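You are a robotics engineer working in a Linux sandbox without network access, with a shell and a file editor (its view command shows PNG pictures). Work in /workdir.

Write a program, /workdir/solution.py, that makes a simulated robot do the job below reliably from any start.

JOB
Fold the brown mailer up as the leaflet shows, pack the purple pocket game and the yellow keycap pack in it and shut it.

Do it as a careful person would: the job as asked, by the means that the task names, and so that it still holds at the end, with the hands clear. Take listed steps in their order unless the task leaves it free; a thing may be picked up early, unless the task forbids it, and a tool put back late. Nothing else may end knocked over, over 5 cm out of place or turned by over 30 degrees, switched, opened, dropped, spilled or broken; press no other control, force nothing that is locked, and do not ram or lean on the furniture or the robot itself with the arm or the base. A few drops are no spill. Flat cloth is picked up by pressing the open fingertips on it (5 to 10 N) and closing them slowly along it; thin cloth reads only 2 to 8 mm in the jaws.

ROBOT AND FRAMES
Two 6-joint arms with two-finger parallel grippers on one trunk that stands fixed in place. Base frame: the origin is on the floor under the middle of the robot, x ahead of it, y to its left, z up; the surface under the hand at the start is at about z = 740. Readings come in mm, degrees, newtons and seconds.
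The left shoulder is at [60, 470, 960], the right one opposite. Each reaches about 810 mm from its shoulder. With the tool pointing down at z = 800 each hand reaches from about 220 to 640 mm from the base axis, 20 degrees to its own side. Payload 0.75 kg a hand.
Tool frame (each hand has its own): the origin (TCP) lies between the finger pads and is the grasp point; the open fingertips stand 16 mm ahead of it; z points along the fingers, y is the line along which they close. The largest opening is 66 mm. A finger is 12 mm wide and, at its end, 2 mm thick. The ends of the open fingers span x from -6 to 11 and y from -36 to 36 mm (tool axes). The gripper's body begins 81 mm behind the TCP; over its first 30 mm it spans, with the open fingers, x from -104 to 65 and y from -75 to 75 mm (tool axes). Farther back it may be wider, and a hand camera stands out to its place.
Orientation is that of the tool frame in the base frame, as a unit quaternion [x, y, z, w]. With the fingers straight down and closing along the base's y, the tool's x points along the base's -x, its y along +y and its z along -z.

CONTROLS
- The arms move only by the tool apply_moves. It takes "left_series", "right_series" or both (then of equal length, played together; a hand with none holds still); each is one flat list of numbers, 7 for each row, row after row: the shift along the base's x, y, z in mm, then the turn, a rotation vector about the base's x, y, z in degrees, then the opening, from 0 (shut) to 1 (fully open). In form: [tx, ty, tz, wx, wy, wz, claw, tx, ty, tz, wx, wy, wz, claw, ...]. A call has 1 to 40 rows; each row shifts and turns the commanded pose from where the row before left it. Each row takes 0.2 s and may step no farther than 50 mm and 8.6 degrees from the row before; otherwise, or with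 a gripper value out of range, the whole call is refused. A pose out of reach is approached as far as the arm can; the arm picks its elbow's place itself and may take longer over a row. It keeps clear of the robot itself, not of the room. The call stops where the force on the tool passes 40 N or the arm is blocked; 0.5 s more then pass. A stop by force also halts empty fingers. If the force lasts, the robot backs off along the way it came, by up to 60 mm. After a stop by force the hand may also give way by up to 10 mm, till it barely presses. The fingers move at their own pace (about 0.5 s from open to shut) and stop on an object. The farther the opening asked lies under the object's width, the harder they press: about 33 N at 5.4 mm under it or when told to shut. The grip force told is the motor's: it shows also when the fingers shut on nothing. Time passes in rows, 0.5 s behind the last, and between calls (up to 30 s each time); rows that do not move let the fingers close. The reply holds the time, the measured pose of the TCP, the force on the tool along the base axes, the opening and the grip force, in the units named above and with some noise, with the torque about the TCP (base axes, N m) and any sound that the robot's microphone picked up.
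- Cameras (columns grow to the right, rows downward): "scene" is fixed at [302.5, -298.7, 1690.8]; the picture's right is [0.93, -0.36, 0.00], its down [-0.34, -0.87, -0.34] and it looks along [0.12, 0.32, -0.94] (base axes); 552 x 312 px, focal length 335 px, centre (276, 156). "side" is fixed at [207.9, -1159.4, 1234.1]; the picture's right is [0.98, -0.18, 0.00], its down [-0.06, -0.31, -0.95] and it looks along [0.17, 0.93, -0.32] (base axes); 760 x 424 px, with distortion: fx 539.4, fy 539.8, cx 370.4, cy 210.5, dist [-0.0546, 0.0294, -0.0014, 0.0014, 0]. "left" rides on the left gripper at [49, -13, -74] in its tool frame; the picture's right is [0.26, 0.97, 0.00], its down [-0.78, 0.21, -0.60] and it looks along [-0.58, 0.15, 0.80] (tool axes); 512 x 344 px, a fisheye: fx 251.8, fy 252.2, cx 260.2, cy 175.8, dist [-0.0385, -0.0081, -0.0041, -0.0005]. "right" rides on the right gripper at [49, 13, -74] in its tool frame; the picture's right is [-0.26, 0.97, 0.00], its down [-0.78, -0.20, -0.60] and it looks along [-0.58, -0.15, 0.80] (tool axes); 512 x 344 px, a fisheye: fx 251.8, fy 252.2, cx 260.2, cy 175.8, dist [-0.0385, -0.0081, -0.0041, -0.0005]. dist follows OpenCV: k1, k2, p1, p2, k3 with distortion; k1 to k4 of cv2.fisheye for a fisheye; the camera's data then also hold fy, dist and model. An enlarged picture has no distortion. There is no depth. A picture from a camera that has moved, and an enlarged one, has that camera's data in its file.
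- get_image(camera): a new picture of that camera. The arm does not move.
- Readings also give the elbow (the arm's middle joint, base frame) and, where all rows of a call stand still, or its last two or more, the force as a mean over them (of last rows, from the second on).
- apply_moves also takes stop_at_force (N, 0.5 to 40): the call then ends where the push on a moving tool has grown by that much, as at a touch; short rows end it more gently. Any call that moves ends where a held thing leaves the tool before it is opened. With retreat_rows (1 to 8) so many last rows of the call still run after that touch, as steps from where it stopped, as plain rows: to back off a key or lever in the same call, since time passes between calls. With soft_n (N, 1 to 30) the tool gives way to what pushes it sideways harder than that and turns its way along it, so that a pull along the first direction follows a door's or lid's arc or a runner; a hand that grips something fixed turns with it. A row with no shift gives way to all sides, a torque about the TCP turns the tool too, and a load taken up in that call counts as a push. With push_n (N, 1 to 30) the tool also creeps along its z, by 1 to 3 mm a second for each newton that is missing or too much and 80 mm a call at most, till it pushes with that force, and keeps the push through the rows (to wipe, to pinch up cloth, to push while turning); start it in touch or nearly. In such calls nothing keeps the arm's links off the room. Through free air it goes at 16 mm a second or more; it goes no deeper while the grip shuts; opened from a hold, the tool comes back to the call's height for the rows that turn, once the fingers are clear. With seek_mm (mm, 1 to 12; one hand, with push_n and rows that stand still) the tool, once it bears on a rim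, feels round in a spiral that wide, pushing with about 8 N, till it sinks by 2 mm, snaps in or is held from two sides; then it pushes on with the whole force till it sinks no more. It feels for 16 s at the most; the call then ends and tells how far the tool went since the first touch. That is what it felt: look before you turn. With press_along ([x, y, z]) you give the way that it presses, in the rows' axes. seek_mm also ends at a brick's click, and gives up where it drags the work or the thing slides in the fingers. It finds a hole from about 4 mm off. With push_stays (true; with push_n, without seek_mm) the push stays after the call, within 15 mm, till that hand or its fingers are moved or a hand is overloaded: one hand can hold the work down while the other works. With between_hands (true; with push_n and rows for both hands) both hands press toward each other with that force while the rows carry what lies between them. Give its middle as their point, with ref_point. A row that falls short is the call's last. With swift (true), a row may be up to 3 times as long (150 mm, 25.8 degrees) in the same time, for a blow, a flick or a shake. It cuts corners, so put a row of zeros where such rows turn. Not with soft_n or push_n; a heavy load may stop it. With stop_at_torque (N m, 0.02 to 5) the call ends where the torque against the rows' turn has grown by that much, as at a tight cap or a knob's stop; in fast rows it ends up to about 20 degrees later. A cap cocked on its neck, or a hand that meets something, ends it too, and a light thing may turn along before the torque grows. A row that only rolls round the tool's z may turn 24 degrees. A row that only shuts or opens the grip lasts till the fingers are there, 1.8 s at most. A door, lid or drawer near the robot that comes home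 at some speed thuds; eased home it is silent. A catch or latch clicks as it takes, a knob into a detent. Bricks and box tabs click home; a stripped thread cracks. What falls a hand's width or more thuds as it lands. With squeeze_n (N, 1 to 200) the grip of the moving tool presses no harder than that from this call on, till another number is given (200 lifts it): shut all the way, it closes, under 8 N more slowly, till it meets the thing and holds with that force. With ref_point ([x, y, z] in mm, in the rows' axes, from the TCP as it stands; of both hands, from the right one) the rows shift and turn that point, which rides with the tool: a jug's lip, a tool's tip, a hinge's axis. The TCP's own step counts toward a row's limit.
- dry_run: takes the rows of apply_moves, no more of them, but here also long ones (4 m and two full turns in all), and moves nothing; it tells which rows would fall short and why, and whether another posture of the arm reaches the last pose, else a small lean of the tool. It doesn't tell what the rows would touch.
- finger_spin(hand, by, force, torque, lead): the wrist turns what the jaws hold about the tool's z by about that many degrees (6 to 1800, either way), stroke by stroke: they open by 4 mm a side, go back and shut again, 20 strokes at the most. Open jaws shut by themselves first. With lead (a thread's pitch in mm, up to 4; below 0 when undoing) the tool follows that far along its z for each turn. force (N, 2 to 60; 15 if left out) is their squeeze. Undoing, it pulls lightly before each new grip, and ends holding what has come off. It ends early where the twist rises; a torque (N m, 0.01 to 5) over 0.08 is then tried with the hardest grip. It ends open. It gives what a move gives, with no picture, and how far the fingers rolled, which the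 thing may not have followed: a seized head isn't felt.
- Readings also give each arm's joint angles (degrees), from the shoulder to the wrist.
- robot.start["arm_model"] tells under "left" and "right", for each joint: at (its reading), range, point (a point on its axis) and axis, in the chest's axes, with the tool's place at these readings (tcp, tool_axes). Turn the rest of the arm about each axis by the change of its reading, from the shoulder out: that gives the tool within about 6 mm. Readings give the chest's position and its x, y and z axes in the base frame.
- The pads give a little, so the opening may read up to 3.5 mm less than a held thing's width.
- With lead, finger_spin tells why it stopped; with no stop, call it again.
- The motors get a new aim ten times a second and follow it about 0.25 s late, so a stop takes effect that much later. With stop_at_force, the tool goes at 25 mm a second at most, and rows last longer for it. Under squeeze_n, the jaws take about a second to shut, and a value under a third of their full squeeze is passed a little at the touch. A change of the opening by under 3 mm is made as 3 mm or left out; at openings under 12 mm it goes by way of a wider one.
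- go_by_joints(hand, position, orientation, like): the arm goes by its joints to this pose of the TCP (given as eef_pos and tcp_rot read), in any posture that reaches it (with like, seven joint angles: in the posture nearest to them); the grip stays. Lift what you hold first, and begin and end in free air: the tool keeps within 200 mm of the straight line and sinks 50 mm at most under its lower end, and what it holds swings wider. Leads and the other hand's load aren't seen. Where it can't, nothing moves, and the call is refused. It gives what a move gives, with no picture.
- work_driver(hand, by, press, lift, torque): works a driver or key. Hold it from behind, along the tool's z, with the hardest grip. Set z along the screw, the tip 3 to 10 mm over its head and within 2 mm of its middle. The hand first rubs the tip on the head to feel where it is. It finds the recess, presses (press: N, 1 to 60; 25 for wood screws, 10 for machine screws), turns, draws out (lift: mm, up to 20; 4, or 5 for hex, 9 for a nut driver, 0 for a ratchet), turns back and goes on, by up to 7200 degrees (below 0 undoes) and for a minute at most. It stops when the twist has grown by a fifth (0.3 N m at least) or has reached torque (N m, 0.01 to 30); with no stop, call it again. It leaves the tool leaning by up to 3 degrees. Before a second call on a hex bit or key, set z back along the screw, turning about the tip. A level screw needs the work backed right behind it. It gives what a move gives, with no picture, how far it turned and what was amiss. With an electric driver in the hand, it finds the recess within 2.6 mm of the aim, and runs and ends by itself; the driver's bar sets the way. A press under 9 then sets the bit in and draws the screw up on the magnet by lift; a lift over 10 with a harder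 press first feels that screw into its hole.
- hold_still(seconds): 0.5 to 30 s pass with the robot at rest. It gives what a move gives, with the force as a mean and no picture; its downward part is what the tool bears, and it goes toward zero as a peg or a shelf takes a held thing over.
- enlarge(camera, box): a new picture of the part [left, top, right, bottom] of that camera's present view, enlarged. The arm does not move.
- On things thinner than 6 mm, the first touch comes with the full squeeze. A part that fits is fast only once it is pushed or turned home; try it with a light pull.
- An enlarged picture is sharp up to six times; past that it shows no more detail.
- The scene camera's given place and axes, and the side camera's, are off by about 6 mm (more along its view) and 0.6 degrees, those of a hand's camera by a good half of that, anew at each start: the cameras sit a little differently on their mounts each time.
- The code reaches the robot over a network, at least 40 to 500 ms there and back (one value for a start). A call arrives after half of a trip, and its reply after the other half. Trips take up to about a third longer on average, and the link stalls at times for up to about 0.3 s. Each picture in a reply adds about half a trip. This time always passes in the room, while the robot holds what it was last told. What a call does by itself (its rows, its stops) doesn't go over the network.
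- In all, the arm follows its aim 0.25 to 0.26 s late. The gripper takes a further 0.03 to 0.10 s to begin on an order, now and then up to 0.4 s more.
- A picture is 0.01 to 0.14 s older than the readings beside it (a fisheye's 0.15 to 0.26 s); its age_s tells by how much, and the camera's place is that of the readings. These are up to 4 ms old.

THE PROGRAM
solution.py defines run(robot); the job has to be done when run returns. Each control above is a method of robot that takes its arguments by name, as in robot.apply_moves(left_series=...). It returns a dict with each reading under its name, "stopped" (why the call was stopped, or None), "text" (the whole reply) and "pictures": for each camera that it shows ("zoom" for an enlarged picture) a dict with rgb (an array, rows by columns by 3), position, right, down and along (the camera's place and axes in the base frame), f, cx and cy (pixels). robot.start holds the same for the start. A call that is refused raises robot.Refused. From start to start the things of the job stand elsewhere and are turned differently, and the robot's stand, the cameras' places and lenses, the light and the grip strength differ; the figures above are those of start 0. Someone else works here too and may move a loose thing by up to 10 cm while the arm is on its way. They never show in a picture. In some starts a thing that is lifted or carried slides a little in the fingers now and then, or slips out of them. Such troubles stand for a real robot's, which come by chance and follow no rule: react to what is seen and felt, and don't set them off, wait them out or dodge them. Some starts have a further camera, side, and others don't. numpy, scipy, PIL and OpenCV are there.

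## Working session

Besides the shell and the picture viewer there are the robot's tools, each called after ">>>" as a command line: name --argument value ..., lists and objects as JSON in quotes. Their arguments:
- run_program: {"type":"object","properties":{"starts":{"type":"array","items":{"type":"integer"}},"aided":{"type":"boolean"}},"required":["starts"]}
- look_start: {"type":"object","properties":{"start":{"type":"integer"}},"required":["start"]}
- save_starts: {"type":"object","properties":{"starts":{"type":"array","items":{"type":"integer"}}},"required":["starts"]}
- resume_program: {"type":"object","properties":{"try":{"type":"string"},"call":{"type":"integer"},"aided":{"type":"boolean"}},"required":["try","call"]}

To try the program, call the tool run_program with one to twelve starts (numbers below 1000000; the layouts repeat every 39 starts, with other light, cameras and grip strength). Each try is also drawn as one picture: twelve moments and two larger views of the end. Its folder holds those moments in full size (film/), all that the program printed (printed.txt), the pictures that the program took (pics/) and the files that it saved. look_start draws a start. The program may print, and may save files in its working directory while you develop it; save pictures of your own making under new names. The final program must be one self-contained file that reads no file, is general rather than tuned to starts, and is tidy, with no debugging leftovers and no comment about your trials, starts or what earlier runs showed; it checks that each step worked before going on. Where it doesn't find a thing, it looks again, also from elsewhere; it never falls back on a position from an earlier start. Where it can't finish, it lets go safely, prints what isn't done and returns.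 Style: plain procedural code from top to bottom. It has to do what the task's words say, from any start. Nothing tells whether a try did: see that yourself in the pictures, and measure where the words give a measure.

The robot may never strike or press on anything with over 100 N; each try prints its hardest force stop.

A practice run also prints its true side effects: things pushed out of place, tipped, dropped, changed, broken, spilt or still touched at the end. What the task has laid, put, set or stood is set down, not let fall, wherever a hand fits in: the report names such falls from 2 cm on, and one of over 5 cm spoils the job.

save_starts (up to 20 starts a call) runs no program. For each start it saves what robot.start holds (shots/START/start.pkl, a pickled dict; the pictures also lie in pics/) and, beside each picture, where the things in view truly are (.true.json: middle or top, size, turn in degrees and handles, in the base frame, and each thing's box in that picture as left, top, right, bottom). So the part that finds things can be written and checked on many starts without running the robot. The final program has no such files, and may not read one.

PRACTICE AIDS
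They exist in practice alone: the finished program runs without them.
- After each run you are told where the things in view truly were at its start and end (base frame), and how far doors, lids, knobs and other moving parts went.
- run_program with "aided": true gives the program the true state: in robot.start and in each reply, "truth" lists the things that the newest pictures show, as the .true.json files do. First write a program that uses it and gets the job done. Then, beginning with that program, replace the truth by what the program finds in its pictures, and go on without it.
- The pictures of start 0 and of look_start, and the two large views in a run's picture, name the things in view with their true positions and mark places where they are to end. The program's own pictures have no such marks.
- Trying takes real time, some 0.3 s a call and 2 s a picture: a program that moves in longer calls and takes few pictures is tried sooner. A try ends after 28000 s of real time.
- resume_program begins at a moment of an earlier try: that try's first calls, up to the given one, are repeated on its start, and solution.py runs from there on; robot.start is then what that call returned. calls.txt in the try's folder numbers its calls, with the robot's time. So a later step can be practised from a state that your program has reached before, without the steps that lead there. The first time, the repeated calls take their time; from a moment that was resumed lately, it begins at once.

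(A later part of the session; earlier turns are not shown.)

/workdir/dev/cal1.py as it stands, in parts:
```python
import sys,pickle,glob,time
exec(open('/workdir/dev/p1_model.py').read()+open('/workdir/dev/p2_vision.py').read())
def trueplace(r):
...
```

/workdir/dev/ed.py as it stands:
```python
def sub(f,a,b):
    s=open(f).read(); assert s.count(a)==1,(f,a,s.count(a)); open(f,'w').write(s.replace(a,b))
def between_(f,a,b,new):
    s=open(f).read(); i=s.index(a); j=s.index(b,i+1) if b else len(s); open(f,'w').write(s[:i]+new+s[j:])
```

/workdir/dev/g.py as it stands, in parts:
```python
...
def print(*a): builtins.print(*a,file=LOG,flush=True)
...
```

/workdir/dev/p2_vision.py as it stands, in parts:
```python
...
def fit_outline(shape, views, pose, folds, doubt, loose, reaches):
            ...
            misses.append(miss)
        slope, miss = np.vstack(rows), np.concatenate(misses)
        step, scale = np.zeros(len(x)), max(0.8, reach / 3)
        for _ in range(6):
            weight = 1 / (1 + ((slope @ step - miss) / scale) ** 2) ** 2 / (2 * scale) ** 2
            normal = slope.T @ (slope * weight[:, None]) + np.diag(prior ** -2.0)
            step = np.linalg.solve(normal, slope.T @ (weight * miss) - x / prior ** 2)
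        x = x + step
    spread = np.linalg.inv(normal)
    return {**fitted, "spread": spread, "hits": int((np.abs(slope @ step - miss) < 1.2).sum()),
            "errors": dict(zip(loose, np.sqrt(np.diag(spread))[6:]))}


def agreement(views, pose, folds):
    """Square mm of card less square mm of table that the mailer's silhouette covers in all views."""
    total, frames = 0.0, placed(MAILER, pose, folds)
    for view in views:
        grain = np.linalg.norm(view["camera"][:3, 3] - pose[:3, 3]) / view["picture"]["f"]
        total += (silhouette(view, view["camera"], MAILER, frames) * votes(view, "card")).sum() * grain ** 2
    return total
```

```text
truly, at the start (base frame, mm): brown mailer middle [336.0, 2.0, 741.0], turned -75.0 degrees; purple pocket game middle [440.0, 264.0, 748.0], turned 11.0 degrees; brown mailer inside top [340.0, 3.0, 743.0], turned -75.0 degrees; yellow keycap pack middle [402.0, -321.0, 748.0], turned -139.0 degrees; brown mailer left back ear middle [386.0, 122.0, 741.0], turned to 0.0 degrees (shut 90.0, open 0.0); brown mailer left lid wing middle [467.0, 134.0, 741.0], turned to 0.0 degrees (shut 90.0, open 0.0); brown mailer left outer wall middle [307.0, 110.0, 741.0], turned to -0.0 degrees (shut 90.0, open 0.0); brown mailer back wall middle [414.0, 23.0, 741.0], turned to -0.0 degrees (shut 90.0, open 0.0); brown mailer left wall top middle [298.0, 141.0, 741.0], turned to 0.0 degrees (shut 90.0, open 0.0); brown mailer lid middle [491.0, 44.0, 741.0], turned to -0.0 degrees (shut 90.0, open 0.0); brown mailer left inner wall middle [290.0, 171.0, 741.0], turned to 0.0 degrees (shut 90.0, open 0.0); brown mailer right inner wall middle [382.0, -167.0, 741.0], turned to 0.0 degrees (shut 90.0, open 0.0); brown mailer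 tuck flap middle [564.0, 64.0, 741.0], turned to -0.0 degrees (shut 90.0, open 0.0); brown mailer left front ear middle [232.0, 81.0, 741.0], turned to -0.0 degrees (shut 90.0, open 0.0); brown mailer right wall top middle [373.0, -137.0, 741.0], turned to 0.0 degrees (shut 90.0, open 0.0); brown mailer right outer wall middle [365.0, -106.0, 741.0], turned to -0.0 degrees (shut 90.0, open 0.0)
truly, at the end (base frame, mm): brown mailer middle [384.0, -6.0, 741.0], turned -91.0 degrees; purple pocket game middle [387.0, -4.0, 751.0], turned 89.0 degrees; brown mailer inside top [388.0, -6.0, 743.0], turned -91.0 degrees; yellow keycap pack middle [389.0, -7.0, 768.0], turned 89.0 degrees; brown mailer right wall top middle [382.0, -86.0, 798.0], turned to 94.1 degrees (shut 90.0, open 0.0); brown mailer left wall top middle [385.0, 74.0, 798.0], turned to 93.9 degrees (shut 90.0, open 0.0); brown mailer right front ear middle [352.0, -85.0, 769.0], turned to 89.5 degrees (shut 90.0, open 0.0); brown mailer right outer wall middle [382.0, -89.0, 770.0], turned to 89.5 degrees (shut 90.0, open 0.0); brown mailer right inner wall middle [382.0, -82.0, 770.0], turned to 85.2 degrees (shut 90.0, open 0.0); brown mailer right lid wing middle [383.0, -77.0, 775.0], turned to 93.1 degrees (shut 90.0, open 0.0); brown mailer left front ear middle [355.0, 75.0, 769.0], turned to 89.4 degrees (shut 90.0, open 0.0); brown mailer left outer wall middle [385.0, 78.0, 770.0], turned to 89.5 degrees (shut 90.0, open 0.0); brown mailer right back ear middle [411.0, -87.0, 768.0], turned to 89.5 degrees (shut 90.0, open 0.0); brown mailer left inner wall middle [385.0, 71.0, 770.0], turned to 85.4 degrees (shut 90.0, open 0.0); brown mailer left lid wing middle [386.0, 66.0, 775.0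], turned to 89.5 degrees (shut 90.0, open 0.0); brown mailer left back ear middle [414.0, 74.0, 768.0], turned to 89.5 degrees (shut 90.0, open 0.0)
truly, parts that move: brown mailer left back ear turns from 90 (shut) to 0 (open) degrees: 0 at the start, -39 to 159.9 on the way, 89.5 at the end; brown mailer left lid wing turns from 90 (shut) to 0 (open) degrees: 0 at the start, -6.8 to 152.7 on the way, 89.5 at the end; brown mailer left outer wall turns from 90 (shut) to 0 (open) degrees: -0 at the start, -0.2 to 90.5 on the way, 89.5 at the end; brown mailer back wall turns from 90 (shut) to 0 (open) degrees: -0 at the start, -0.1 to 151.5 on the way, 91.1 at the end; brown mailer left wall top turns from 90 (shut) to 0 (open) degrees: 0 at the start, -0.4 to 98.9 on the way, 93.9 at the end; brown mailer lid turns from 90 (shut) to 0 (open) degrees: -0 at the start, -1.9 to 91.5 on the way, 91.5 at the end; brown mailer left inner wall turns from 90 (shut) to 0 (open) degrees: 0 at the start, 0 to 108.8 on the way, 85.4 at the end; brown mailer right inner wall turns from 90 (shut) to 0 (open) degrees: 0 at the start, 0 to 109 on the way, 85.2 at the end
DONE retries {} ['scene', 'right', 'left', 'side'] left

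start 220: the program ran to its end; ended at 1031 s after 410 calls; force stops 0; side effects: none; picture: runs/091_start220/film.png
truly, at the start (base frame, mm): brown mailer middle [276.0, 47.0, 741.0], turned -65.0 degrees; purple pocket game middle [344.0, 349.0, 748.0], turned -116.0 degrees; brown mailer inside top [280.0, 49.0, 743.0], turned -65.0 degrees; yellow keycap pack middle [391.0, -262.0, 748.0], turned -155.0 degrees; brown mailer right inner wall middle [352.0, -111.0, 741.0], turned to 0.0 degrees (shut 90.0, open 0.0); brown mailer right wall top middle [338.0, -83.0, 741.0], turned to 0.0 degrees (shut 90.0, open 0.0); brown mailer right outer wall middle [324.0, -54.0, 741.0], turned to -0.0 degrees (shut 90.0, open 0.0); brown mailer left lid wing middle [382.0, 200.0, 741.0], turned to 0.0 degrees (shut 90.0, open 0.0); brown mailer right back ear middle [392.0, -12.0, 741.0], turned to 0.0 degrees (shut 90.0, open 0.0); brown mailer tuck flap middle [490.0, 148.0, 741.0], turned to -0.0 degrees (shut 90.0, open 0.0); brown mailer right front ear middle [249.0, -80.0, 741.0], turned to -0.0 degrees (shut 90.0, open 0.0); brown mailer lid middle [421.0, 116.0, 741.0], turned to -0.0 degrees (shut 90.0, open 0.0); brown mailer left back ear middle [304.0, 174.0, 741.0], turned to 0.0 degrees (shut 90.0, open 0.0); brown mailer right lid wing middle [462.0, 32.0, 741.0], turned to 0.0 degrees (shut 90.0, open 0.0); brown mailer back wall middle [350.0, 82.0, 741.0], turned to -0.0 degrees (shut 90.0, open 0.0); brown mailer front wall middle [204.0, 12.0, 741.0], turned to 0.0 degrees (shut 90.0, open 0.0)
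truly, at the end (base frame, mm): brown mailer middle [384.0, -6.0, 741.0], turned -90.0 degrees; purple pocket game middle [389.0, -6.0, 751.0], turned -90.0 degrees; brown mailer inside top [388.0, -6.0, 743.0], turned -90.0 degrees; yellow keycap pack middle [390.0, -7.0, 768.0], turned 90.0 degrees; brown mailer right wall top middle [384.0, -86.0, 798.0], turned to 93.4 degrees (shut 90.0, open 0.0); brown mailer left wall top middle [384.0, 75.0, 798.0], turned to 94.1 degrees (shut 90.0, open 0.0); brown mailer right front ear middle [355.0, -86.0, 769.0], turned to 89.4 degrees (shut 90.0, open 0.0); brown mailer right outer wall middle [384.0, -89.0, 770.0], turned to 89.5 degrees (shut 90.0, open 0.0); brown mailer right inner wall middle [384.0, -82.0, 770.0], turned to 85.9 degrees (shut 90.0, open 0.0); brown mailer right lid wing middle [385.0, -77.0, 775.0], turned to 91.7 degrees (shut 90.0, open 0.0); brown mailer left outer wall middle [384.0, 78.0, 770.0], turned to 89.5 degrees (shut 90.0, open 0.0); brown mailer left inner wall middle [384.0, 71.0, 770.0], turned to 85.1 degrees (shut 90.0, open 0.0); brown mailer right back ear middle [414.0, -86.0, 768.0], turned to 89.5 degrees (shut 90.0, open 0.0); brown mailer left lid wing middle [385.0, 66.0, 775.0], turned to 91.9 degrees (shut 90.0, open 0.0); brown mailer left back ear middle [413.0, 75.0, 768.0], turned to 89.5 degrees (shut 90.0, open 0.0); brown mailer lid middle [385.0, -6.0, 796.0], turned to 91.5 degrees (shut 90.0, open 0.0)
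truly, parts that move: brown mailer right inner wall turns from 90 (shut) to 0 (open) degrees: 0 at the start, 0 to 109.8 on the way, 85.9 at the end; brown mailer right wall top turns from 90 (shut) to 0 (open) degrees: 0 at the start, -0.2 to 98.5 on the way, 93.4 at the end; brown mailer right outer wall turns from 90 (shut) to 0 (open) degrees: -0 at the start, -0.3 to 90.5 on the way, 89.5 at the end; brown mailer left lid wing turns from 90 (shut) to 0 (open) degrees: 0 at the start, -5.3 to 157.3 on the way, 91.9 at the end; brown mailer right back ear turns from 90 (shut) to 0 (open) degrees: 0 at the start, -33.8 to 160.3 on the way, 89.5 at the end; brown mailer tuck flap turns from 90 (shut) to 0 (open) degrees: -0 at the start, -0 to 119.4 on the way, 88.1 at the end; brown mailer right front ear turns from 90 (shut) to 0 (open) degrees: -0 at the start, -30.3 to 158.8 on the way, 89.4 at the end; brown mailer lid turns from 90 (shut) to 0 (open) degrees: -0 at the start, -1.5 to 91.5 on the way, 91.5 at the end
DONE retries {} ['scene', 'right', 'left', 'side'] left

start 195: the program ran to its end; ended at 1046 s after 388 calls; force stops 0; side effects: none; picture: runs/091_start195/film.png
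truly, at the start (base frame, mm): brown mailer middle [350.0, -12.0, 741.0], turned -87.0 degrees; purple pocket game middle [488.0, 217.0, 748.0], turned -73.0 degrees; brown mailer inside top [354.0, -12.0, 743.0], turned -87.0 degrees; yellow keycap pack middle [487.0, -320.0, 748.0], turned 65.0 degrees; brown mailer left inner wall middle [341.0, 163.0, 741.0], turned to 0.0 degrees (shut 90.0, open 0.0); brown mailer left wall top middle [342.0, 132.0, 741.0], turned to 0.0 degrees (shut 90.0, open 0.0); brown mailer left outer wall middle [344.0, 100.0, 741.0], turned to -0.0 degrees (shut 90.0, open 0.0); brown mailer left back ear middle [424.0, 95.0, 741.0], turned to 0.0 degrees (shut 90.0, open 0.0); brown mailer right inner wall middle [360.0, -187.0, 741.0], turned to 0.0 degrees (shut 90.0, open 0.0); brown mailer right wall top middle [358.0, -156.0, 741.0], turned to 0.0 degrees (shut 90.0, open 0.0); brown mailer left front ear middle [265.0, 86.0, 741.0], turned to -0.0 degrees (shut 90.0, open 0.0); brown mailer left lid wing middle [506.0, 89.0, 741.0], turned to 0.0 degrees (shut 90.0, open 0.0); brown mailer right back ear middle [435.0, -110.0, 741.0], turned to 0.0 degrees (shut 90.0, open 0.0); brown mailer right outer wall middle [356.0, -124.0, 741.0], turned to -0.0 degrees (shut 90.0, open 0.0); brown mailer right lid wing middle [516.0, -96.0, 741.0], turned to 0.0 degrees (shut 90.0, open 0.0); brown mailer back wall middle [431.0, -8.0, 741.0], turned to -0.0 degrees (shut 90.0, open 0.0)
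truly, at the end (base frame, mm): brown mailer middle [397.0, 1.0, 741.0], turned -87.0 degrees; purple pocket game middle [401.0, 3.0, 751.0], turned 92.0 degrees; brown mailer inside top [401.0, 1.0, 743.0], turned -87.0 degrees; yellow keycap pack middle [402.0, 0.0, 768.0], turned -87.0 degrees; brown mailer left wall top middle [393.0, 81.0, 798.0], turned to 93.7 degrees (shut 90.0, open 0.0); brown mailer right wall top middle [401.0, -79.0, 798.0], turned to 94.3 degrees (shut 90.0, open 0.0); brown mailer left front ear middle [363.0, 80.0, 769.0], turned to 89.4 degrees (shut 90.0, open 0.0); brown mailer right front ear middle [371.0, -80.0, 769.0], turned to 89.4 degrees (shut 90.0, open 0.0); brown mailer left outer wall middle [393.0, 85.0, 770.0], turned to 89.5 degrees (shut 90.0, open 0.0); brown mailer right outer wall middle [401.0, -82.0, 770.0], turned to 89.5 degrees (shut 90.0, open 0.0); brown mailer left inner wall middle [393.0, 77.0, 770.0], turned to 85.5 degrees (shut 90.0, open 0.0); brown mailer left lid wing middle [395.0, 73.0, 775.0], turned to 90.8 degrees (shut 90.0, open 0.0); brown mailer right inner wall middle [401.0, -75.0, 770.0], turned to 85.0 degrees (shut 90.0, open 0.0); brown mailer right lid wing middle [401.0, -70.0, 775.0], turned to 93.5 degrees (shut 90.0, open 0.0); brown mailer left back ear middle [422.0, 82.0, 768.0], turned to 89.5 degrees (shut 90.0, open 0.0); brown mailer right back ear middle [430.0, -78.0, 768.0], turned to 89.5 degrees (shut 90.0, open 0.0)
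truly, parts that move: brown mailer left inner wall turns from 90 (shut) to 0 (open) degrees: 0 at the start, 0 to 110.6 on the way, 85.5 at the end; brown mailer left wall top turns from 90 (shut) to 0 (open) degrees: 0 at the start, 0 to 98.8 on the way, 93.7 at the end; brown mailer left outer wall turns from 90 (shut) to 0 (open) degrees: -0 at the start, -0.3 to 90.5 on the way, 89.5 at the end; brown mailer left back ear turns from 90 (shut) to 0 (open) degrees: 0 at the start, -39.9 to 158.9 on the way, 89.5 at the end; brown mailer right inner wall turns from 90 (shut) to 0 (open) degrees: 0 at the start, 0 to 104.7 on the way, 85 at the end; brown mailer right wall top turns from 90 (shut) to 0 (open) degrees: 0 at the start, 0 to 99.1 on the way, 94.3 at the end; brown mailer left front ear turns from 90 (shut) to 0 (open) degrees: -0 at the start, -29.6 to 159.1 on the way, 89.4 at the end; brown mailer left lid wing turns from 90 (shut) to 0 (open) degrees: 0 at the start, 0 to 157.7 on the way, 90.8 at the end
DONE retries {'hook:FR': 2, 'fold_in:rw': 2} ['scene', 'right', 'left'] right

start 196: the program ran to its end; ended at 1033 s after 409 calls; force stops 0; side effects: none; picture: runs/091_start196/film.png
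truly, at the start (base frame, mm): brown mailer middle [292.0, -172.0, 741.0], turned -72.0 degrees; purple pocket game middle [256.0, 206.0, 748.0], turned -117.0 degrees; brown mailer inside top [296.0, -171.0, 743.0], turned -72.0 degrees; yellow keycap pack middle [287.0, -443.0, 748.0], turned 126.0 degrees; brown mailer left wall top middle [247.0, -35.0, 741.0], turned to 0.0 degrees (shut 90.0, open 0.0); brown mailer left inner wall middle [237.0, -6.0, 741.0], turned to 0.0 degrees (shut 90.0, open 0.0); brown mailer left back ear middle [335.0, -49.0, 741.0], turned to 0.0 degrees (shut 90.0, open 0.0); brown mailer left outer wall middle [257.0, -66.0, 741.0], turned to -0.0 degrees (shut 90.0, open 0.0); brown mailer left lid wing middle [416.0, -33.0, 741.0], turned to 0.0 degrees (shut 90.0, open 0.0); brown mailer left front ear middle [184.0, -100.0, 741.0], turned to -0.0 degrees (shut 90.0, open 0.0); brown mailer right inner wall middle [348.0, -338.0, 741.0], turned to 0.0 degrees (shut 90.0, open 0.0); brown mailer back wall middle [369.0, -146.0, 741.0], turned to -0.0 degrees (shut 90.0, open 0.0); brown mailer right wall top middle [338.0, -308.0, 741.0], turned to 0.0 degrees (shut 90.0, open 0.0); brown mailer lid middle [445.0, -121.0, 741.0], turned to -0.0 degrees (shut 90.0, open 0.0); brown mailer front wall middle [216.0, -197.0, 741.0], turned to 0.0 degrees (shut 90.0, open 0.0); brown mailer right outer wall middle [328.0, -278.0, 741.0], turned to -0.0 degrees (shut 90.0, open 0.0)
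truly, at the end (base frame, mm): brown mailer middle [386.0, -7.0, 741.0], turned -93.0 degrees; purple pocket game middle [389.0, -6.0, 751.0], turned -92.0 degrees; brown mailer inside top [390.0, -7.0, 743.0], turned -93.0 degrees; yellow keycap pack middle [391.0, -7.0, 768.0], turned -93.0 degrees; brown mailer right wall top middle [383.0, -87.0, 798.0], turned to 93.9 degrees (shut 90.0, open 0.0); brown mailer left wall top middle [390.0, 73.0, 798.0], turned to 94.6 degrees (shut 90.0, open 0.0); brown mailer right outer wall middle [382.0, -91.0, 770.0], turned to 89.5 degrees (shut 90.0, open 0.0); brown mailer right front ear middle [353.0, -86.0, 769.0], turned to 89.4 degrees (shut 90.0, open 0.0); brown mailer right inner wall middle [383.0, -84.0, 770.0], turned to 85.4 degrees (shut 90.0, open 0.0); brown mailer left front ear middle [360.0, 74.0, 769.0], turned to 89.5 degrees (shut 90.0, open 0.0); brown mailer right lid wing middle [384.0, -78.0, 775.0], turned to 93.7 degrees (shut 90.0, open 0.0); brown mailer left outer wall middle [390.0, 76.0, 770.0], turned to 89.5 degrees (shut 90.0, open 0.0); brown mailer right back ear middle [412.0, -89.0, 768.0], turned to 89.5 degrees (shut 90.0, open 0.0); brown mailer left inner wall middle [390.0, 69.0, 770.0], turned to 84.6 degrees (shut 90.0, open 0.0); brown mailer left lid wing middle [390.0, 63.0, 776.0], turned to 94.0 degrees (shut 90.0, open 0.0); brown mailer left back ear middle [419.0, 72.0, 768.0], turned to 89.5 degrees (shut 90.0, open 0.0)
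truly, parts that move: brown mailer left wall top turns from 90 (shut) to 0 (open) degrees: 0 at the start, -0.3 to 98.6 on the way, 94.6 at the end; brown mailer left inner wall turns from 90 (shut) to 0 (open) degrees: 0 at the start, 0 to 106.3 on the way, 84.6 at the end; brown mailer left back ear turns from 90 (shut) to 0 (open) degrees: 0 at the start, -41.2 to 162.8 on the way, 89.5 at the end; brown mailer left outer wall turns from 90 (shut) to 0 (open) degrees: -0 at the start, -0.2 to 90.6 on the way, 89.5 at the end; brown mailer left lid wing turns from 90 (shut) to 0 (open) degrees: 0 at the start, 0 to 160.9 on the way, 94 at the end; brown mailer left front ear turns from 90 (shut) to 0 (open) degrees: -0 at the start, -28.6 to 159.8 on the way, 89.5 at the end; brown mailer right inner wall turns from 90 (shut) to 0 (open) degrees: 0 at the start, 0 to 107.6 on the way, 85.4 at the end; brown mailer back wall turns from 90 (shut) to 0 (open) degrees: -0 at the start, -0.1 to 152.2 on the way, 91.1 at the end
DONE retries {} ['scene', 'right', 'left', 'side'] right

start 197: the program ran to its end; ended at 1160 s after 413 calls; force stops 0; side effects: none; picture: runs/091_start197/film.png
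truly, at the start (base frame, mm): brown mailer middle [294.0, -53.0, 741.0], turned -108.0 degrees; purple pocket game middle [380.0, 218.0, 748.0], turned -155.0 degrees; brown mailer inside top [298.0, -55.0, 743.0], turned -108.0 degrees; yellow keycap pack middle [347.0, -359.0, 748.0], turned -169.0 degrees; brown mailer left inner wall middle [350.0, 113.0, 741.0], turned to 0.0 degrees (shut 90.0, open 0.0); brown mailer left wall top middle [340.0, 83.0, 741.0], turned to 0.0 degrees (shut 90.0, open 0.0); brown mailer left outer wall middle [330.0, 53.0, 741.0], turned to -0.0 degrees (shut 90.0, open 0.0); brown mailer left front ear middle [251.0, 70.0, 741.0], turned to -0.0 degrees (shut 90.0, open 0.0); brown mailer left back ear middle [402.0, 19.0, 741.0], turned to 0.0 degrees (shut 90.0, open 0.0); brown mailer right back ear middle [337.0, -176.0, 741.0], turned to 0.0 degrees (shut 90.0, open 0.0); brown mailer right lid wing middle [417.0, -192.0, 741.0], turned to 0.0 degrees (shut 90.0, open 0.0); brown mailer right inner wall middle [239.0, -219.0, 741.0], turned to 0.0 degrees (shut 90.0, open 0.0); brown mailer right wall top middle [248.0, -190.0, 741.0], turned to 0.0 degrees (shut 90.0, open 0.0); brown mailer front wall middle [218.0, -28.0, 741.0], turned to 0.0 degrees (shut 90.0, open 0.0); brown mailer right outer wall middle [259.0, -159.0, 741.0], turned to -0.0 degrees (shut 90.0, open 0.0); brown mailer left lid wing middle [476.0, -16.0, 741.0], turned to 0.0 degrees (shut 90.0, open 0.0)
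truly, at the end (base frame, mm): brown mailer middle [395.0, -5.0, 741.0], turned -91.0 degrees; purple pocket game middle [398.0, -4.0, 751.0], turned -92.0 degrees; brown mailer inside top [399.0, -5.0, 743.0], turned -91.0 degrees; yellow keycap pack middle [400.0, -7.0, 768.0], turned 88.0 degrees; brown mailer right wall top middle [393.0, -85.0, 798.0], turned to 94.0 degrees (shut 90.0, open 0.0); brown mailer left wall top middle [397.0, 75.0, 798.0], turned to 93.5 degrees (shut 90.0, open 0.0); brown mailer right front ear middle [364.0, -84.0, 769.0], turned to 89.4 degrees (shut 90.0, open 0.0); brown mailer right outer wall middle [393.0, -88.0, 770.0], turned to 89.5 degrees (shut 90.0, open 0.0); brown mailer right inner wall middle [393.0, -81.0, 770.0], turned to 85.2 degrees (shut 90.0, open 0.0); brown mailer right lid wing middle [395.0, -75.0, 776.0], turned to 95.4 degrees (shut 90.0, open 0.0); brown mailer left front ear middle [367.0, 76.0, 769.0], turned to 89.4 degrees (shut 90.0, open 0.0); brown mailer left outer wall middle [397.0, 79.0, 770.0], turned to 89.5 degrees (shut 90.0, open 0.0); brown mailer right back ear middle [422.0, -86.0, 768.0], turned to 89.5 degrees (shut 90.0, open 0.0); brown mailer left inner wall middle [397.0, 71.0, 770.0], turned to 85.7 degrees (shut 90.0, open 0.0); brown mailer left lid wing middle [398.0, 67.0, 775.0], turned to 88.9 degrees (shut 90.0, open 0.0); brown mailer left back ear middle [426.0, 74.0, 768.0], turned to 89.5 degrees (shut 90.0, open 0.0)
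truly, parts that move: brown mailer left inner wall turns from 90 (shut) to 0 (open) degrees: 0 at the start, 0 to 109.3 on the way, 85.7 at the end; brown mailer left wall top turns from 90 (shut) to 0 (open) degrees: 0 at the start, -0.5 to 98.6 on the way, 93.5 at the end; brown mailer left outer wall turns from 90 (shut) to 0 (open) degrees: -0 at the start, -1.5 to 90.5 on the way, 89.5 at the end; brown mailer left front ear turns from 90 (shut) to 0 (open) degrees: -0 at the start, -30.9 to 158.5 on the way, 89.4 at the end; brown mailer left back ear turns from 90 (shut) to 0 (open) degrees: 0 at the start, -34.9 to 160.5 on the way, 89.5 at the end; brown mailer right back ear turns from 90 (shut) to 0 (open) degrees: 0 at the start, -34.9 to 158.3 on the way, 89.5 at the end; brown mailer right lid wing turns from 90 (shut) to 0 (open) degrees: 0 at the start, -6 to 160.1 on the way, 95.4 at the end; brown mailer right inner wall turns from 90 (shut) to 0 (open) degrees: 0 at the start, 0 to 105.9 on the way, 85.2 at the end
DONE retries {'fold_in:rw': 2} ['scene', 'right', 'left', 'side'] right
```

View /workdir/runs/091_start197/film.png

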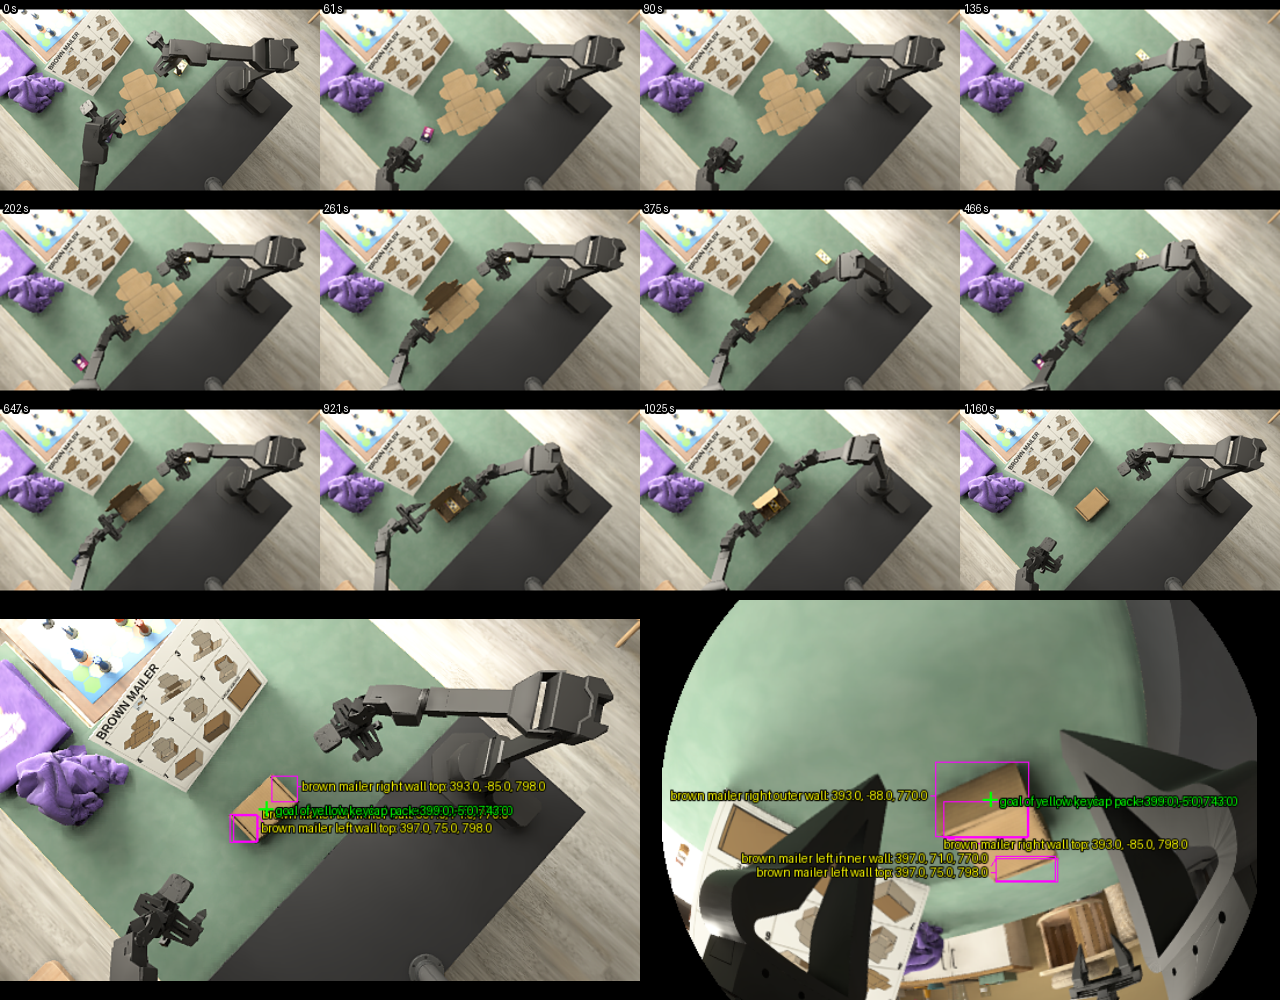

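```bash
cd /workdir/runs; python3 - <<'E'
import glob,re,numpy as np
for f in sorted(glob.glob('0[7-9]*/log.txt')):
    L=open(f).read().splitlines(); last={}; prev=None; slid=False; out=[]
    for l in L:
        m=re.match(r'\s+pack (\w+) (\w+) \[([^\]]*)\].*true \(\[([^\]]*)\]',l)
        if m:
            t=np.array(eval(m.group(4)))[:2]; k=m.group(1)
            if k in last and np.linalg.norm(t-last[k])>8 and abs(abs(t[1])-425)>12: out.append(('pack',k,last[k],t))
            last[k]=t
        if l.startswith('slide'): slid=True
        m=re.match(r'\s+L(\d+) \[([^\]]*)\]',l)
        if m:
            p=np.array(m.group(2).split(),float)
            if prev is not None and not slid and np.linalg.norm((p-prev)[:2])>15: out.append(('L'+m.group(1),prev,p))
            prev=p; slid=False
        m=re.match(r'\s+held (\w+) h (\d+) shift \[([^\]]*)\]',l)
        if m and np.abs(np.array(m.group(3).split(),float)).max()>5: out.append(l[:80])
    if out: print(f,out)
E
grep -h "STOP" 09*/log.txt | sed 's/STOP [0-9]*//; s/row [0-9]*//' | sort | uniq -c; grep -h HEARD 09*/log.txt | sed 's/HEARD [0-9]*//' | cut -c1-100 | sort | uniq -c
```

```text
073_start12/log.txt [('L28', array([381.,  -4.,  -5.]), array([375.,  24.,  -3.]))]
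077_start12/log.txt [('L40', array([378.,  12.,  -5.]), array([358.,   6., -18.])), ('L44', array([362.,   8., -16.]), array([336.,   6., -31.])), ('L47', array([336.,   5., -31.]), array([305.,  16., -50.])), ('L50', array([306.,  18., -51.]), array([297.,  49., -72.])), ('L52', array([296.,  49., -72.]), array([312.,  57., -71.])), ('L58', array([301.,  49., -72.]), array([323., -48., -96.]))]
081_start121/log.txt [('pack', 'key', array([ 420., -333.]), array([ 462., -379.]))]
081_start155/log.txt [('L77', array([369., -13.,  -2.]), array([353., -12.,   8.])), ('L84', array([350.,  -7.,   9.]), array([315., -26., -15.])), ('L87', array([315., -25., -15.]), array([291., -85., -34.]))]
084_start162/log.txt [('L39', array([403.,  16.,   2.]), array([329.,  -5.,   1.])), ('L42', array([330.,  -2.,   2.]), array([256., -22.,   1.])), ('L45', array([257., -21.,   1.]), array([226., -26.,   1.])), ('L48', array([226., -26.,   1.]), array([256., -53.,  14.]))]
087_start165/log.txt [('L42', array([385.,  -2.,  -5.]), array([383.,  16.,  -7.])), ('L43', array([383.,  16.,  -7.]), array([381.,  35.,  -9.])), ('L44', array([381.,  35.,  -9.]), array([381.,  53., -10.])), ('L45', array([381.,  53., -10.]), array([382.,  71., -11.])), ('L47', array([383.,  71., -11.]), array([383.,  89., -12.])), ('L48', array([383.,  89., -12.]), array([380., 110., -16.])), ('L49', array([380., 110., -16.]), array([380., 130., -18.])), ('L50', array([380., 130., -18.]), array([380., 148., -21.])), ('L52', array([380., 149., -21.]), array([382., 169., -24.])), ('L53', array([382., 169., -24.]), array([384., 189., -26.])), ('L54', array([384., 189., -26.]), array([387., 207., -28.])), ('L55', array([387., 207., -28.]), array([391., 226., -31.]))]
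089_start162/log.txt [('pack', 'poc', array([390., 419.]), array([412., 156.])), ('pack', 'poc', array([412., 156.]), array([399.,  -6.])), ('pack', 'key', array([ 381., -432.]), array([ 394., -166.])), ('pack', 'key', array([ 394., -166.]), array([397.,  -7.]))]
090_start166/log.txt [('pack', 'poc', array([386., 425.]), array([375., 516.]))]
090_start167/log.txt [('pack', 'poc', array([396., 164.]), array([442., 114.]))]
090_start171/log.txt [('pack', 'poc', array([349., 271.]), array([297., 324.]))]
091_start190/log.txt [('pack', 'poc', array([396., 322.]), array([355., 234.]))]
091_start196/log.txt [('pack', 'poc', array([458., 422.]), array([366., 450.]))]
091_start197/log.txt ['  held poc h 95 shift [-0.9 -0.6 -6.3] [ 0.1 -4.1  0.3] est-true [ 1.1 -4.  -2.8']
      7     stopped in  (left hand): the held thing left the tool; the commanded pose is now the
      6     stopped in  (left hand): the held thing left the tool; the commanded pose is now the 
      8     stopped in  (right hand): the held thing left the tool; the commanded pose is now th
      8     stopped in  (right hand): the held thing left the tool; the commanded pose is now the
     40     click, click
```

```bash
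cd /workdir/dev; cat p[0-9]_*.py | grep -v "# DEV" > ../solution.py; python3 -m py_compile ../solution.py && echo ok; wc ../solution.py; awk 'length>120' ../solution.py; grep -n "DEV\|open(\|truth\|pickle\|print(" ../solution.py; python3 -m pyflakes ../solution.py 2>&1 | head; cat p1_*.py; cp ../solution.py final_v1.py
```

```text
ok
 1712 10854 83332 ../solution.py
1709:            print("Stopped:", trouble)
1710:            print("Not done:", ", ".join(name for name, _ in JOB[number:]))
python3.13: No module named pyflakes
"""Folds the brown mailer, packs the pocket game and the keycap pack in it, and shuts it."""
import re

import cv2
import numpy as np
from scipy.optimize import least_squares
from scipy.spatial.transform import Rotation as Rot

TABLE = 740.0
STAND_FRONT, STAND_TOP = 178.0, 833.0
CARD = 3.0
HANDS = ("left", "right")
SIDE = {"left": 1, "right": -1}
OTHER = {"left": "right", "right": "left"}


class Stuck(Exception):
    """A step that could not be done."""


# ---------------------------------------------------------------- geometry (mm and degrees)

def turn(vector):
    """Rotation matrix of a rotation vector."""
    return cv2.Rodrigues(np.radians(np.asarray(vector, float)))[0]


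def turn_vector(matrix):
    return np.degrees(Rot.from_matrix(matrix).as_rotvec())


def rx(angle):
    return turn((angle, 0, 0))


def ry(angle):
    return turn((0, angle, 0))


def rz(angle):
    return turn((0, 0, angle))


def frame(position=(0, 0, 0), rotation=np.eye(3)):
    pose = np.eye(4)
    pose[:3, :3] = rotation
    pose[:3, 3] = position
    return pose


def twist(six):
    return frame(six[:3], turn(six[3:]))


def hinge(point, axis, angle):
    rotation = turn(np.asarray(axis, float) * angle)
    return frame(point - rotation @ point, rotation)


def carry(pose, points):
    return np.asarray(points, float) @ pose[:3, :3].T + pose[:3, 3]


def inverse(pose):
    return frame(-pose[:3, :3].T @ pose[:3, 3], pose[:3, :3].T)


def shifted(pose, shift):
    return frame(pose[:3, 3] + np.asarray(shift, float), pose[:3, :3])


def squared_up(columns):
    left, _, right = np.linalg.svd(np.column_stack(columns))
    return left @ right


def on_table(place):
    """Frame of a thing that lies on the table at (x, y, yaw)."""
    return frame((place[0], place[1], TABLE), rz(place[2]))


def place_of(pose):
    return np.array([pose[0, 3], pose[1, 3], np.degrees(np.arctan2(pose[1, 0], pose[0, 0]))])


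def steps(*keys, count=6):
    """Values in between the given tuples of numbers."""
    return [value for a, b in zip(keys, keys[1:]) for value in np.linspace(a, b, count + 1)[1:]]


# ---------------------------------------------------------------- shapes of the things
# Mailer frame: u runs from the front wall to the lid, v to the left, z up from the table.

def both_sides(half):
    return half + [(u, -v) for u, v in half[::-1]]


def fore_and_aft(half):
    return half + [(-u, v) for u, v in half[::-1]]


def die_cut():
    """Each panel's name, parent, point on its crease, way out from the crease and outline in the flat blank."""
    panels = [
        ("base", None, (0, 0), (1, 0), both_sides([(52.5, 83.2), (-52.5, 83.2)])),
        ("front", "base", (-52.5, 0), (-1, 0),
         both_sides([(-52.5, 80), (-109.5, 80), (-109.5, 10.5), (-103.5, 8.5), (-99.5, 3)])),
        ("back", "base", (52.5, 0), (1, 0), both_sides([(109.5, 80), (52.5, 80)])),
        ("lid", "back", (109.5, 0), (1, 0), both_sides([(211.2, 72.5), (109.5, 72.5)])),
        ("flap", "lid", (211.2, 0), (1, 0),
         both_sides([(261.7, 45), (260, 53.3), (254.3, 61.7), (247.5, 65.8), (241, 67.2), (211.2, 67.2)])),
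    ]
    ear = [(107, 80), (105.6, 103.2), (91.5, 127.7), (60, 127.7), (55.3, 123.3), (55.3, 80)]
    wing = [(204.5, 72.3), (187.7, 119.5), (155.6, 119.5), (143, 112.4), (131.6, 104), (122.3, 94.8),
            (115.7, 85.3), (112, 76), (111.7, 72.3)]
    inner = [(49.4, 147.1), (46.4, 201.7), (38.3, 201.7), (35.5, 204.5), (19.5, 204.5), (16.5, 201.7)]
    for hand, s in SIDE.items():
        for name, parent, crease, outline in (
            ("front ear", "front", 80, [(-u, v) for u, v in ear]),
            ("back ear", "back", 80, ear),
            ("outer", "base", 83.2, fore_and_aft([(52.5, 83.2), (54, 89), (54, 140.3)])),
            ("top", hand + " outer", 140.3, fore_and_aft([(49.7, 140.3), (49.4, 147.1)])),
            ("inner", hand + " top", 147.1, fore_and_aft(inner)),
            ("wing", "lid", 72.3, wing),
        ):
            panels.append((hand + " " + name, parent, (0, s * crease), (0, s), [(u, s * v) for u, v in outline]))
    return panels


def make_shape(listed, thickness, colour, spacing):
    """Hinged plates, each with points along both of its rims and the direction of the edge there."""
    panels = {}
    for name, parent, crease, outward, outline in listed:
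        outline, points, tangents = np.array(outline, float), [], []
        for a, b in zip(outline, np.roll(outline, -1, 0)):
            length = np.linalg.norm(b - a)
            count = max(round(length / spacing), 1)
            for k in range(count):
                points += [(*(a + (b - a) * (k + 0.5) / count), z) for z in (0, thickness)]
                tangents += [(*((b - a) / length), 0)] * 2
        panels[name] = {"parent": parent, "crease": np.array([*crease, thickness / 2]), "outline": outline,
                        "axis": np.cross([*outward, 0], [0, 0, 1.0]), "outward": np.array([*outward, 0.0]),
                        "rim": np.array(points), "tangents": np.array(tangents),
                        "line": [name] + (panels[parent]["line"] if parent else [])}
    corners = np.vstack([panel["outline"] for panel in panels.values()])
    return {"panels": panels, "thickness": thickness, "colour": colour, "corners": corners}


def make_pack(length, width, height, colour):
    outline = both_sides([(length / 2, width / 2), (-length / 2, width / 2)])
    return {**make_shape([("base", None, (0, 0), (1, 0), outline)], height, colour, 2.5), "width": width}


MAILER = make_shape(die_cut(), CARD, "card", 5.0)
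PANELS = MAILER["panels"]
PACKS = {"pocket game": make_pack(82, 56, 17, "purple"), "keycap pack": make_pack(90, 44, 17, "yellow")}


def panel_frames(folds, panels=PANELS):
    """Where each panel lies in its thing's frame, given the creases' angles."""
    frames = {None: np.eye(4)}
    for name, panel in panels.items():
        frames[name] = frames[panel["parent"]]
        if folds.get(name):
            frames[name] = frames[name] @ hinge(panel["crease"], panel["axis"], folds[name])
    return {name: frames[name] for name in panels}
```

```bash
cd /workdir; grep -n '"errors"\|"spread"\|"corners"\|"hits"' solution.py | cut -c1-140; python3 - <<'E'
import ast,collections,re
src=open('solution.py').read(); t=ast.parse(src)
names=collections.Counter(n.id for n in ast.walk(t) if isinstance(n,ast.Name) and isinstance(n.ctx,ast.Load))
for n in ast.walk(t):
    if isinstance(n,(ast.FunctionDef,ast.ClassDef)) and not names[n.name]: print('unused',n.name)
    if isinstance(n,ast.FunctionDef):
        loads={m.id for m in ast.walk(n) if isinstance(m,ast.Name) and isinstance(m.ctx,ast.Load)}
        st={m.id for m in ast.walk(n) if isinstance(m,ast.Name) and isinstance(m.ctx,ast.Store)}|{a.arg for a in n.args.args}
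        u=st-loads-{'_'}
        if u: print(n.name,u)
E
```

```text
146:    return {"panels": panels, "thickness": thickness, "colour": colour, "corners": corners}
309:        fill(inside, (shape["corners"] @ rz(yaw)[:2, :2].T / CELL + size)[:, ::-1])
382:    return {**fitted, "spread": spread, "hits": int((np.abs(slope @ step - miss) < 1.2).sum()),
383:            "errors": dict(zip(loose, np.sqrt(np.diag(spread))[6:]))}
413:             "chain": {}, "arm": {}, "errors": {}, "weight": {}, "command": {}, "doubt": {}, "last": {}}
423:        state["arm"][hand], state["errors"][hand], state["weight"][hand] = state["chain"][hand], np.zeros(12), 1.0
719:    if fitted["hits"] < 70:
721:    spread = (fitted["spread"][6:, 6:] + np.diag(camera_doubt(view["name"]) ** 2) / 2) / 3
733:        state["errors"] = dict(zip(HANDS, x[:24].reshape(2, 12)))
734:        state["arm"] = {hand: corrected(state["chain"][hand], state["errors"][hand]) for hand in HANDS}
744:    x = np.concatenate([*state["errors"].values(), *state["mount"].values(), *(place for place, _ in groups)])
825:        if fitted["hits"] > 130:
853:    if score < 0.48 or fitted["hits"] < 30:
865:    return inverse(fitted["pose"]) @ pose if fitted["hits"] > 20 else grip
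swing_back {'name'}
press_back {'name'}
fold_flap {'name'}
shut_lid {'name'}
unused run
```

```bash
cd /workdir/dev; python3 - <<'E'
from ed import *
between_('p2_vision.py','    spread = np.linalg.inv(normal)\n','\n\ndef agreement','''    return {**fitted, "spread": np.linalg.inv(normal), "hits": int((np.abs(slope @ step - miss) < 1.2).sum())}
''')
sub('p7_job.py','print("Stopped:", trouble)','print("Stopped:", str(trouble) or "a hand was blocked")')
E
cat p[0-9]_*.py | grep -v "# DEV" > ../solution.py; python3 -m py_compile ../solution.py && echo ok; awk 'length>120' ../solution.py; sed -n 376,392p ../solution.py; cp ../solution.py final_v1.py
```

```text
ok
        for _ in range(6):
            weight = 1 / (1 + ((slope @ step - miss) / scale) ** 2) ** 2 / (2 * scale) ** 2
            normal = slope.T @ (slope * weight[:, None]) + np.diag(prior ** -2.0)
            step = np.linalg.solve(normal, slope.T @ (weight * miss) - x / prior ** 2)
        x = x + step
    return {**fitted, "spread": np.linalg.inv(normal), "hits": int((np.abs(slope @ step - miss) < 1.2).sum())}


def agreement(views, pose, folds):
    """Square mm of card less square mm of table that the mailer's silhouette covers in all views."""
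    total, frames = 0.0, placed(MAILER, pose, folds)
    for view in views:
        grain = np.linalg.norm(view["camera"][:3, 3] - pose[:3, 3]) / view["picture"]["f"]
        total += (silhouette(view, view["camera"], MAILER, frames) * votes(view, "card")).sum() * grain ** 2
    return total
```

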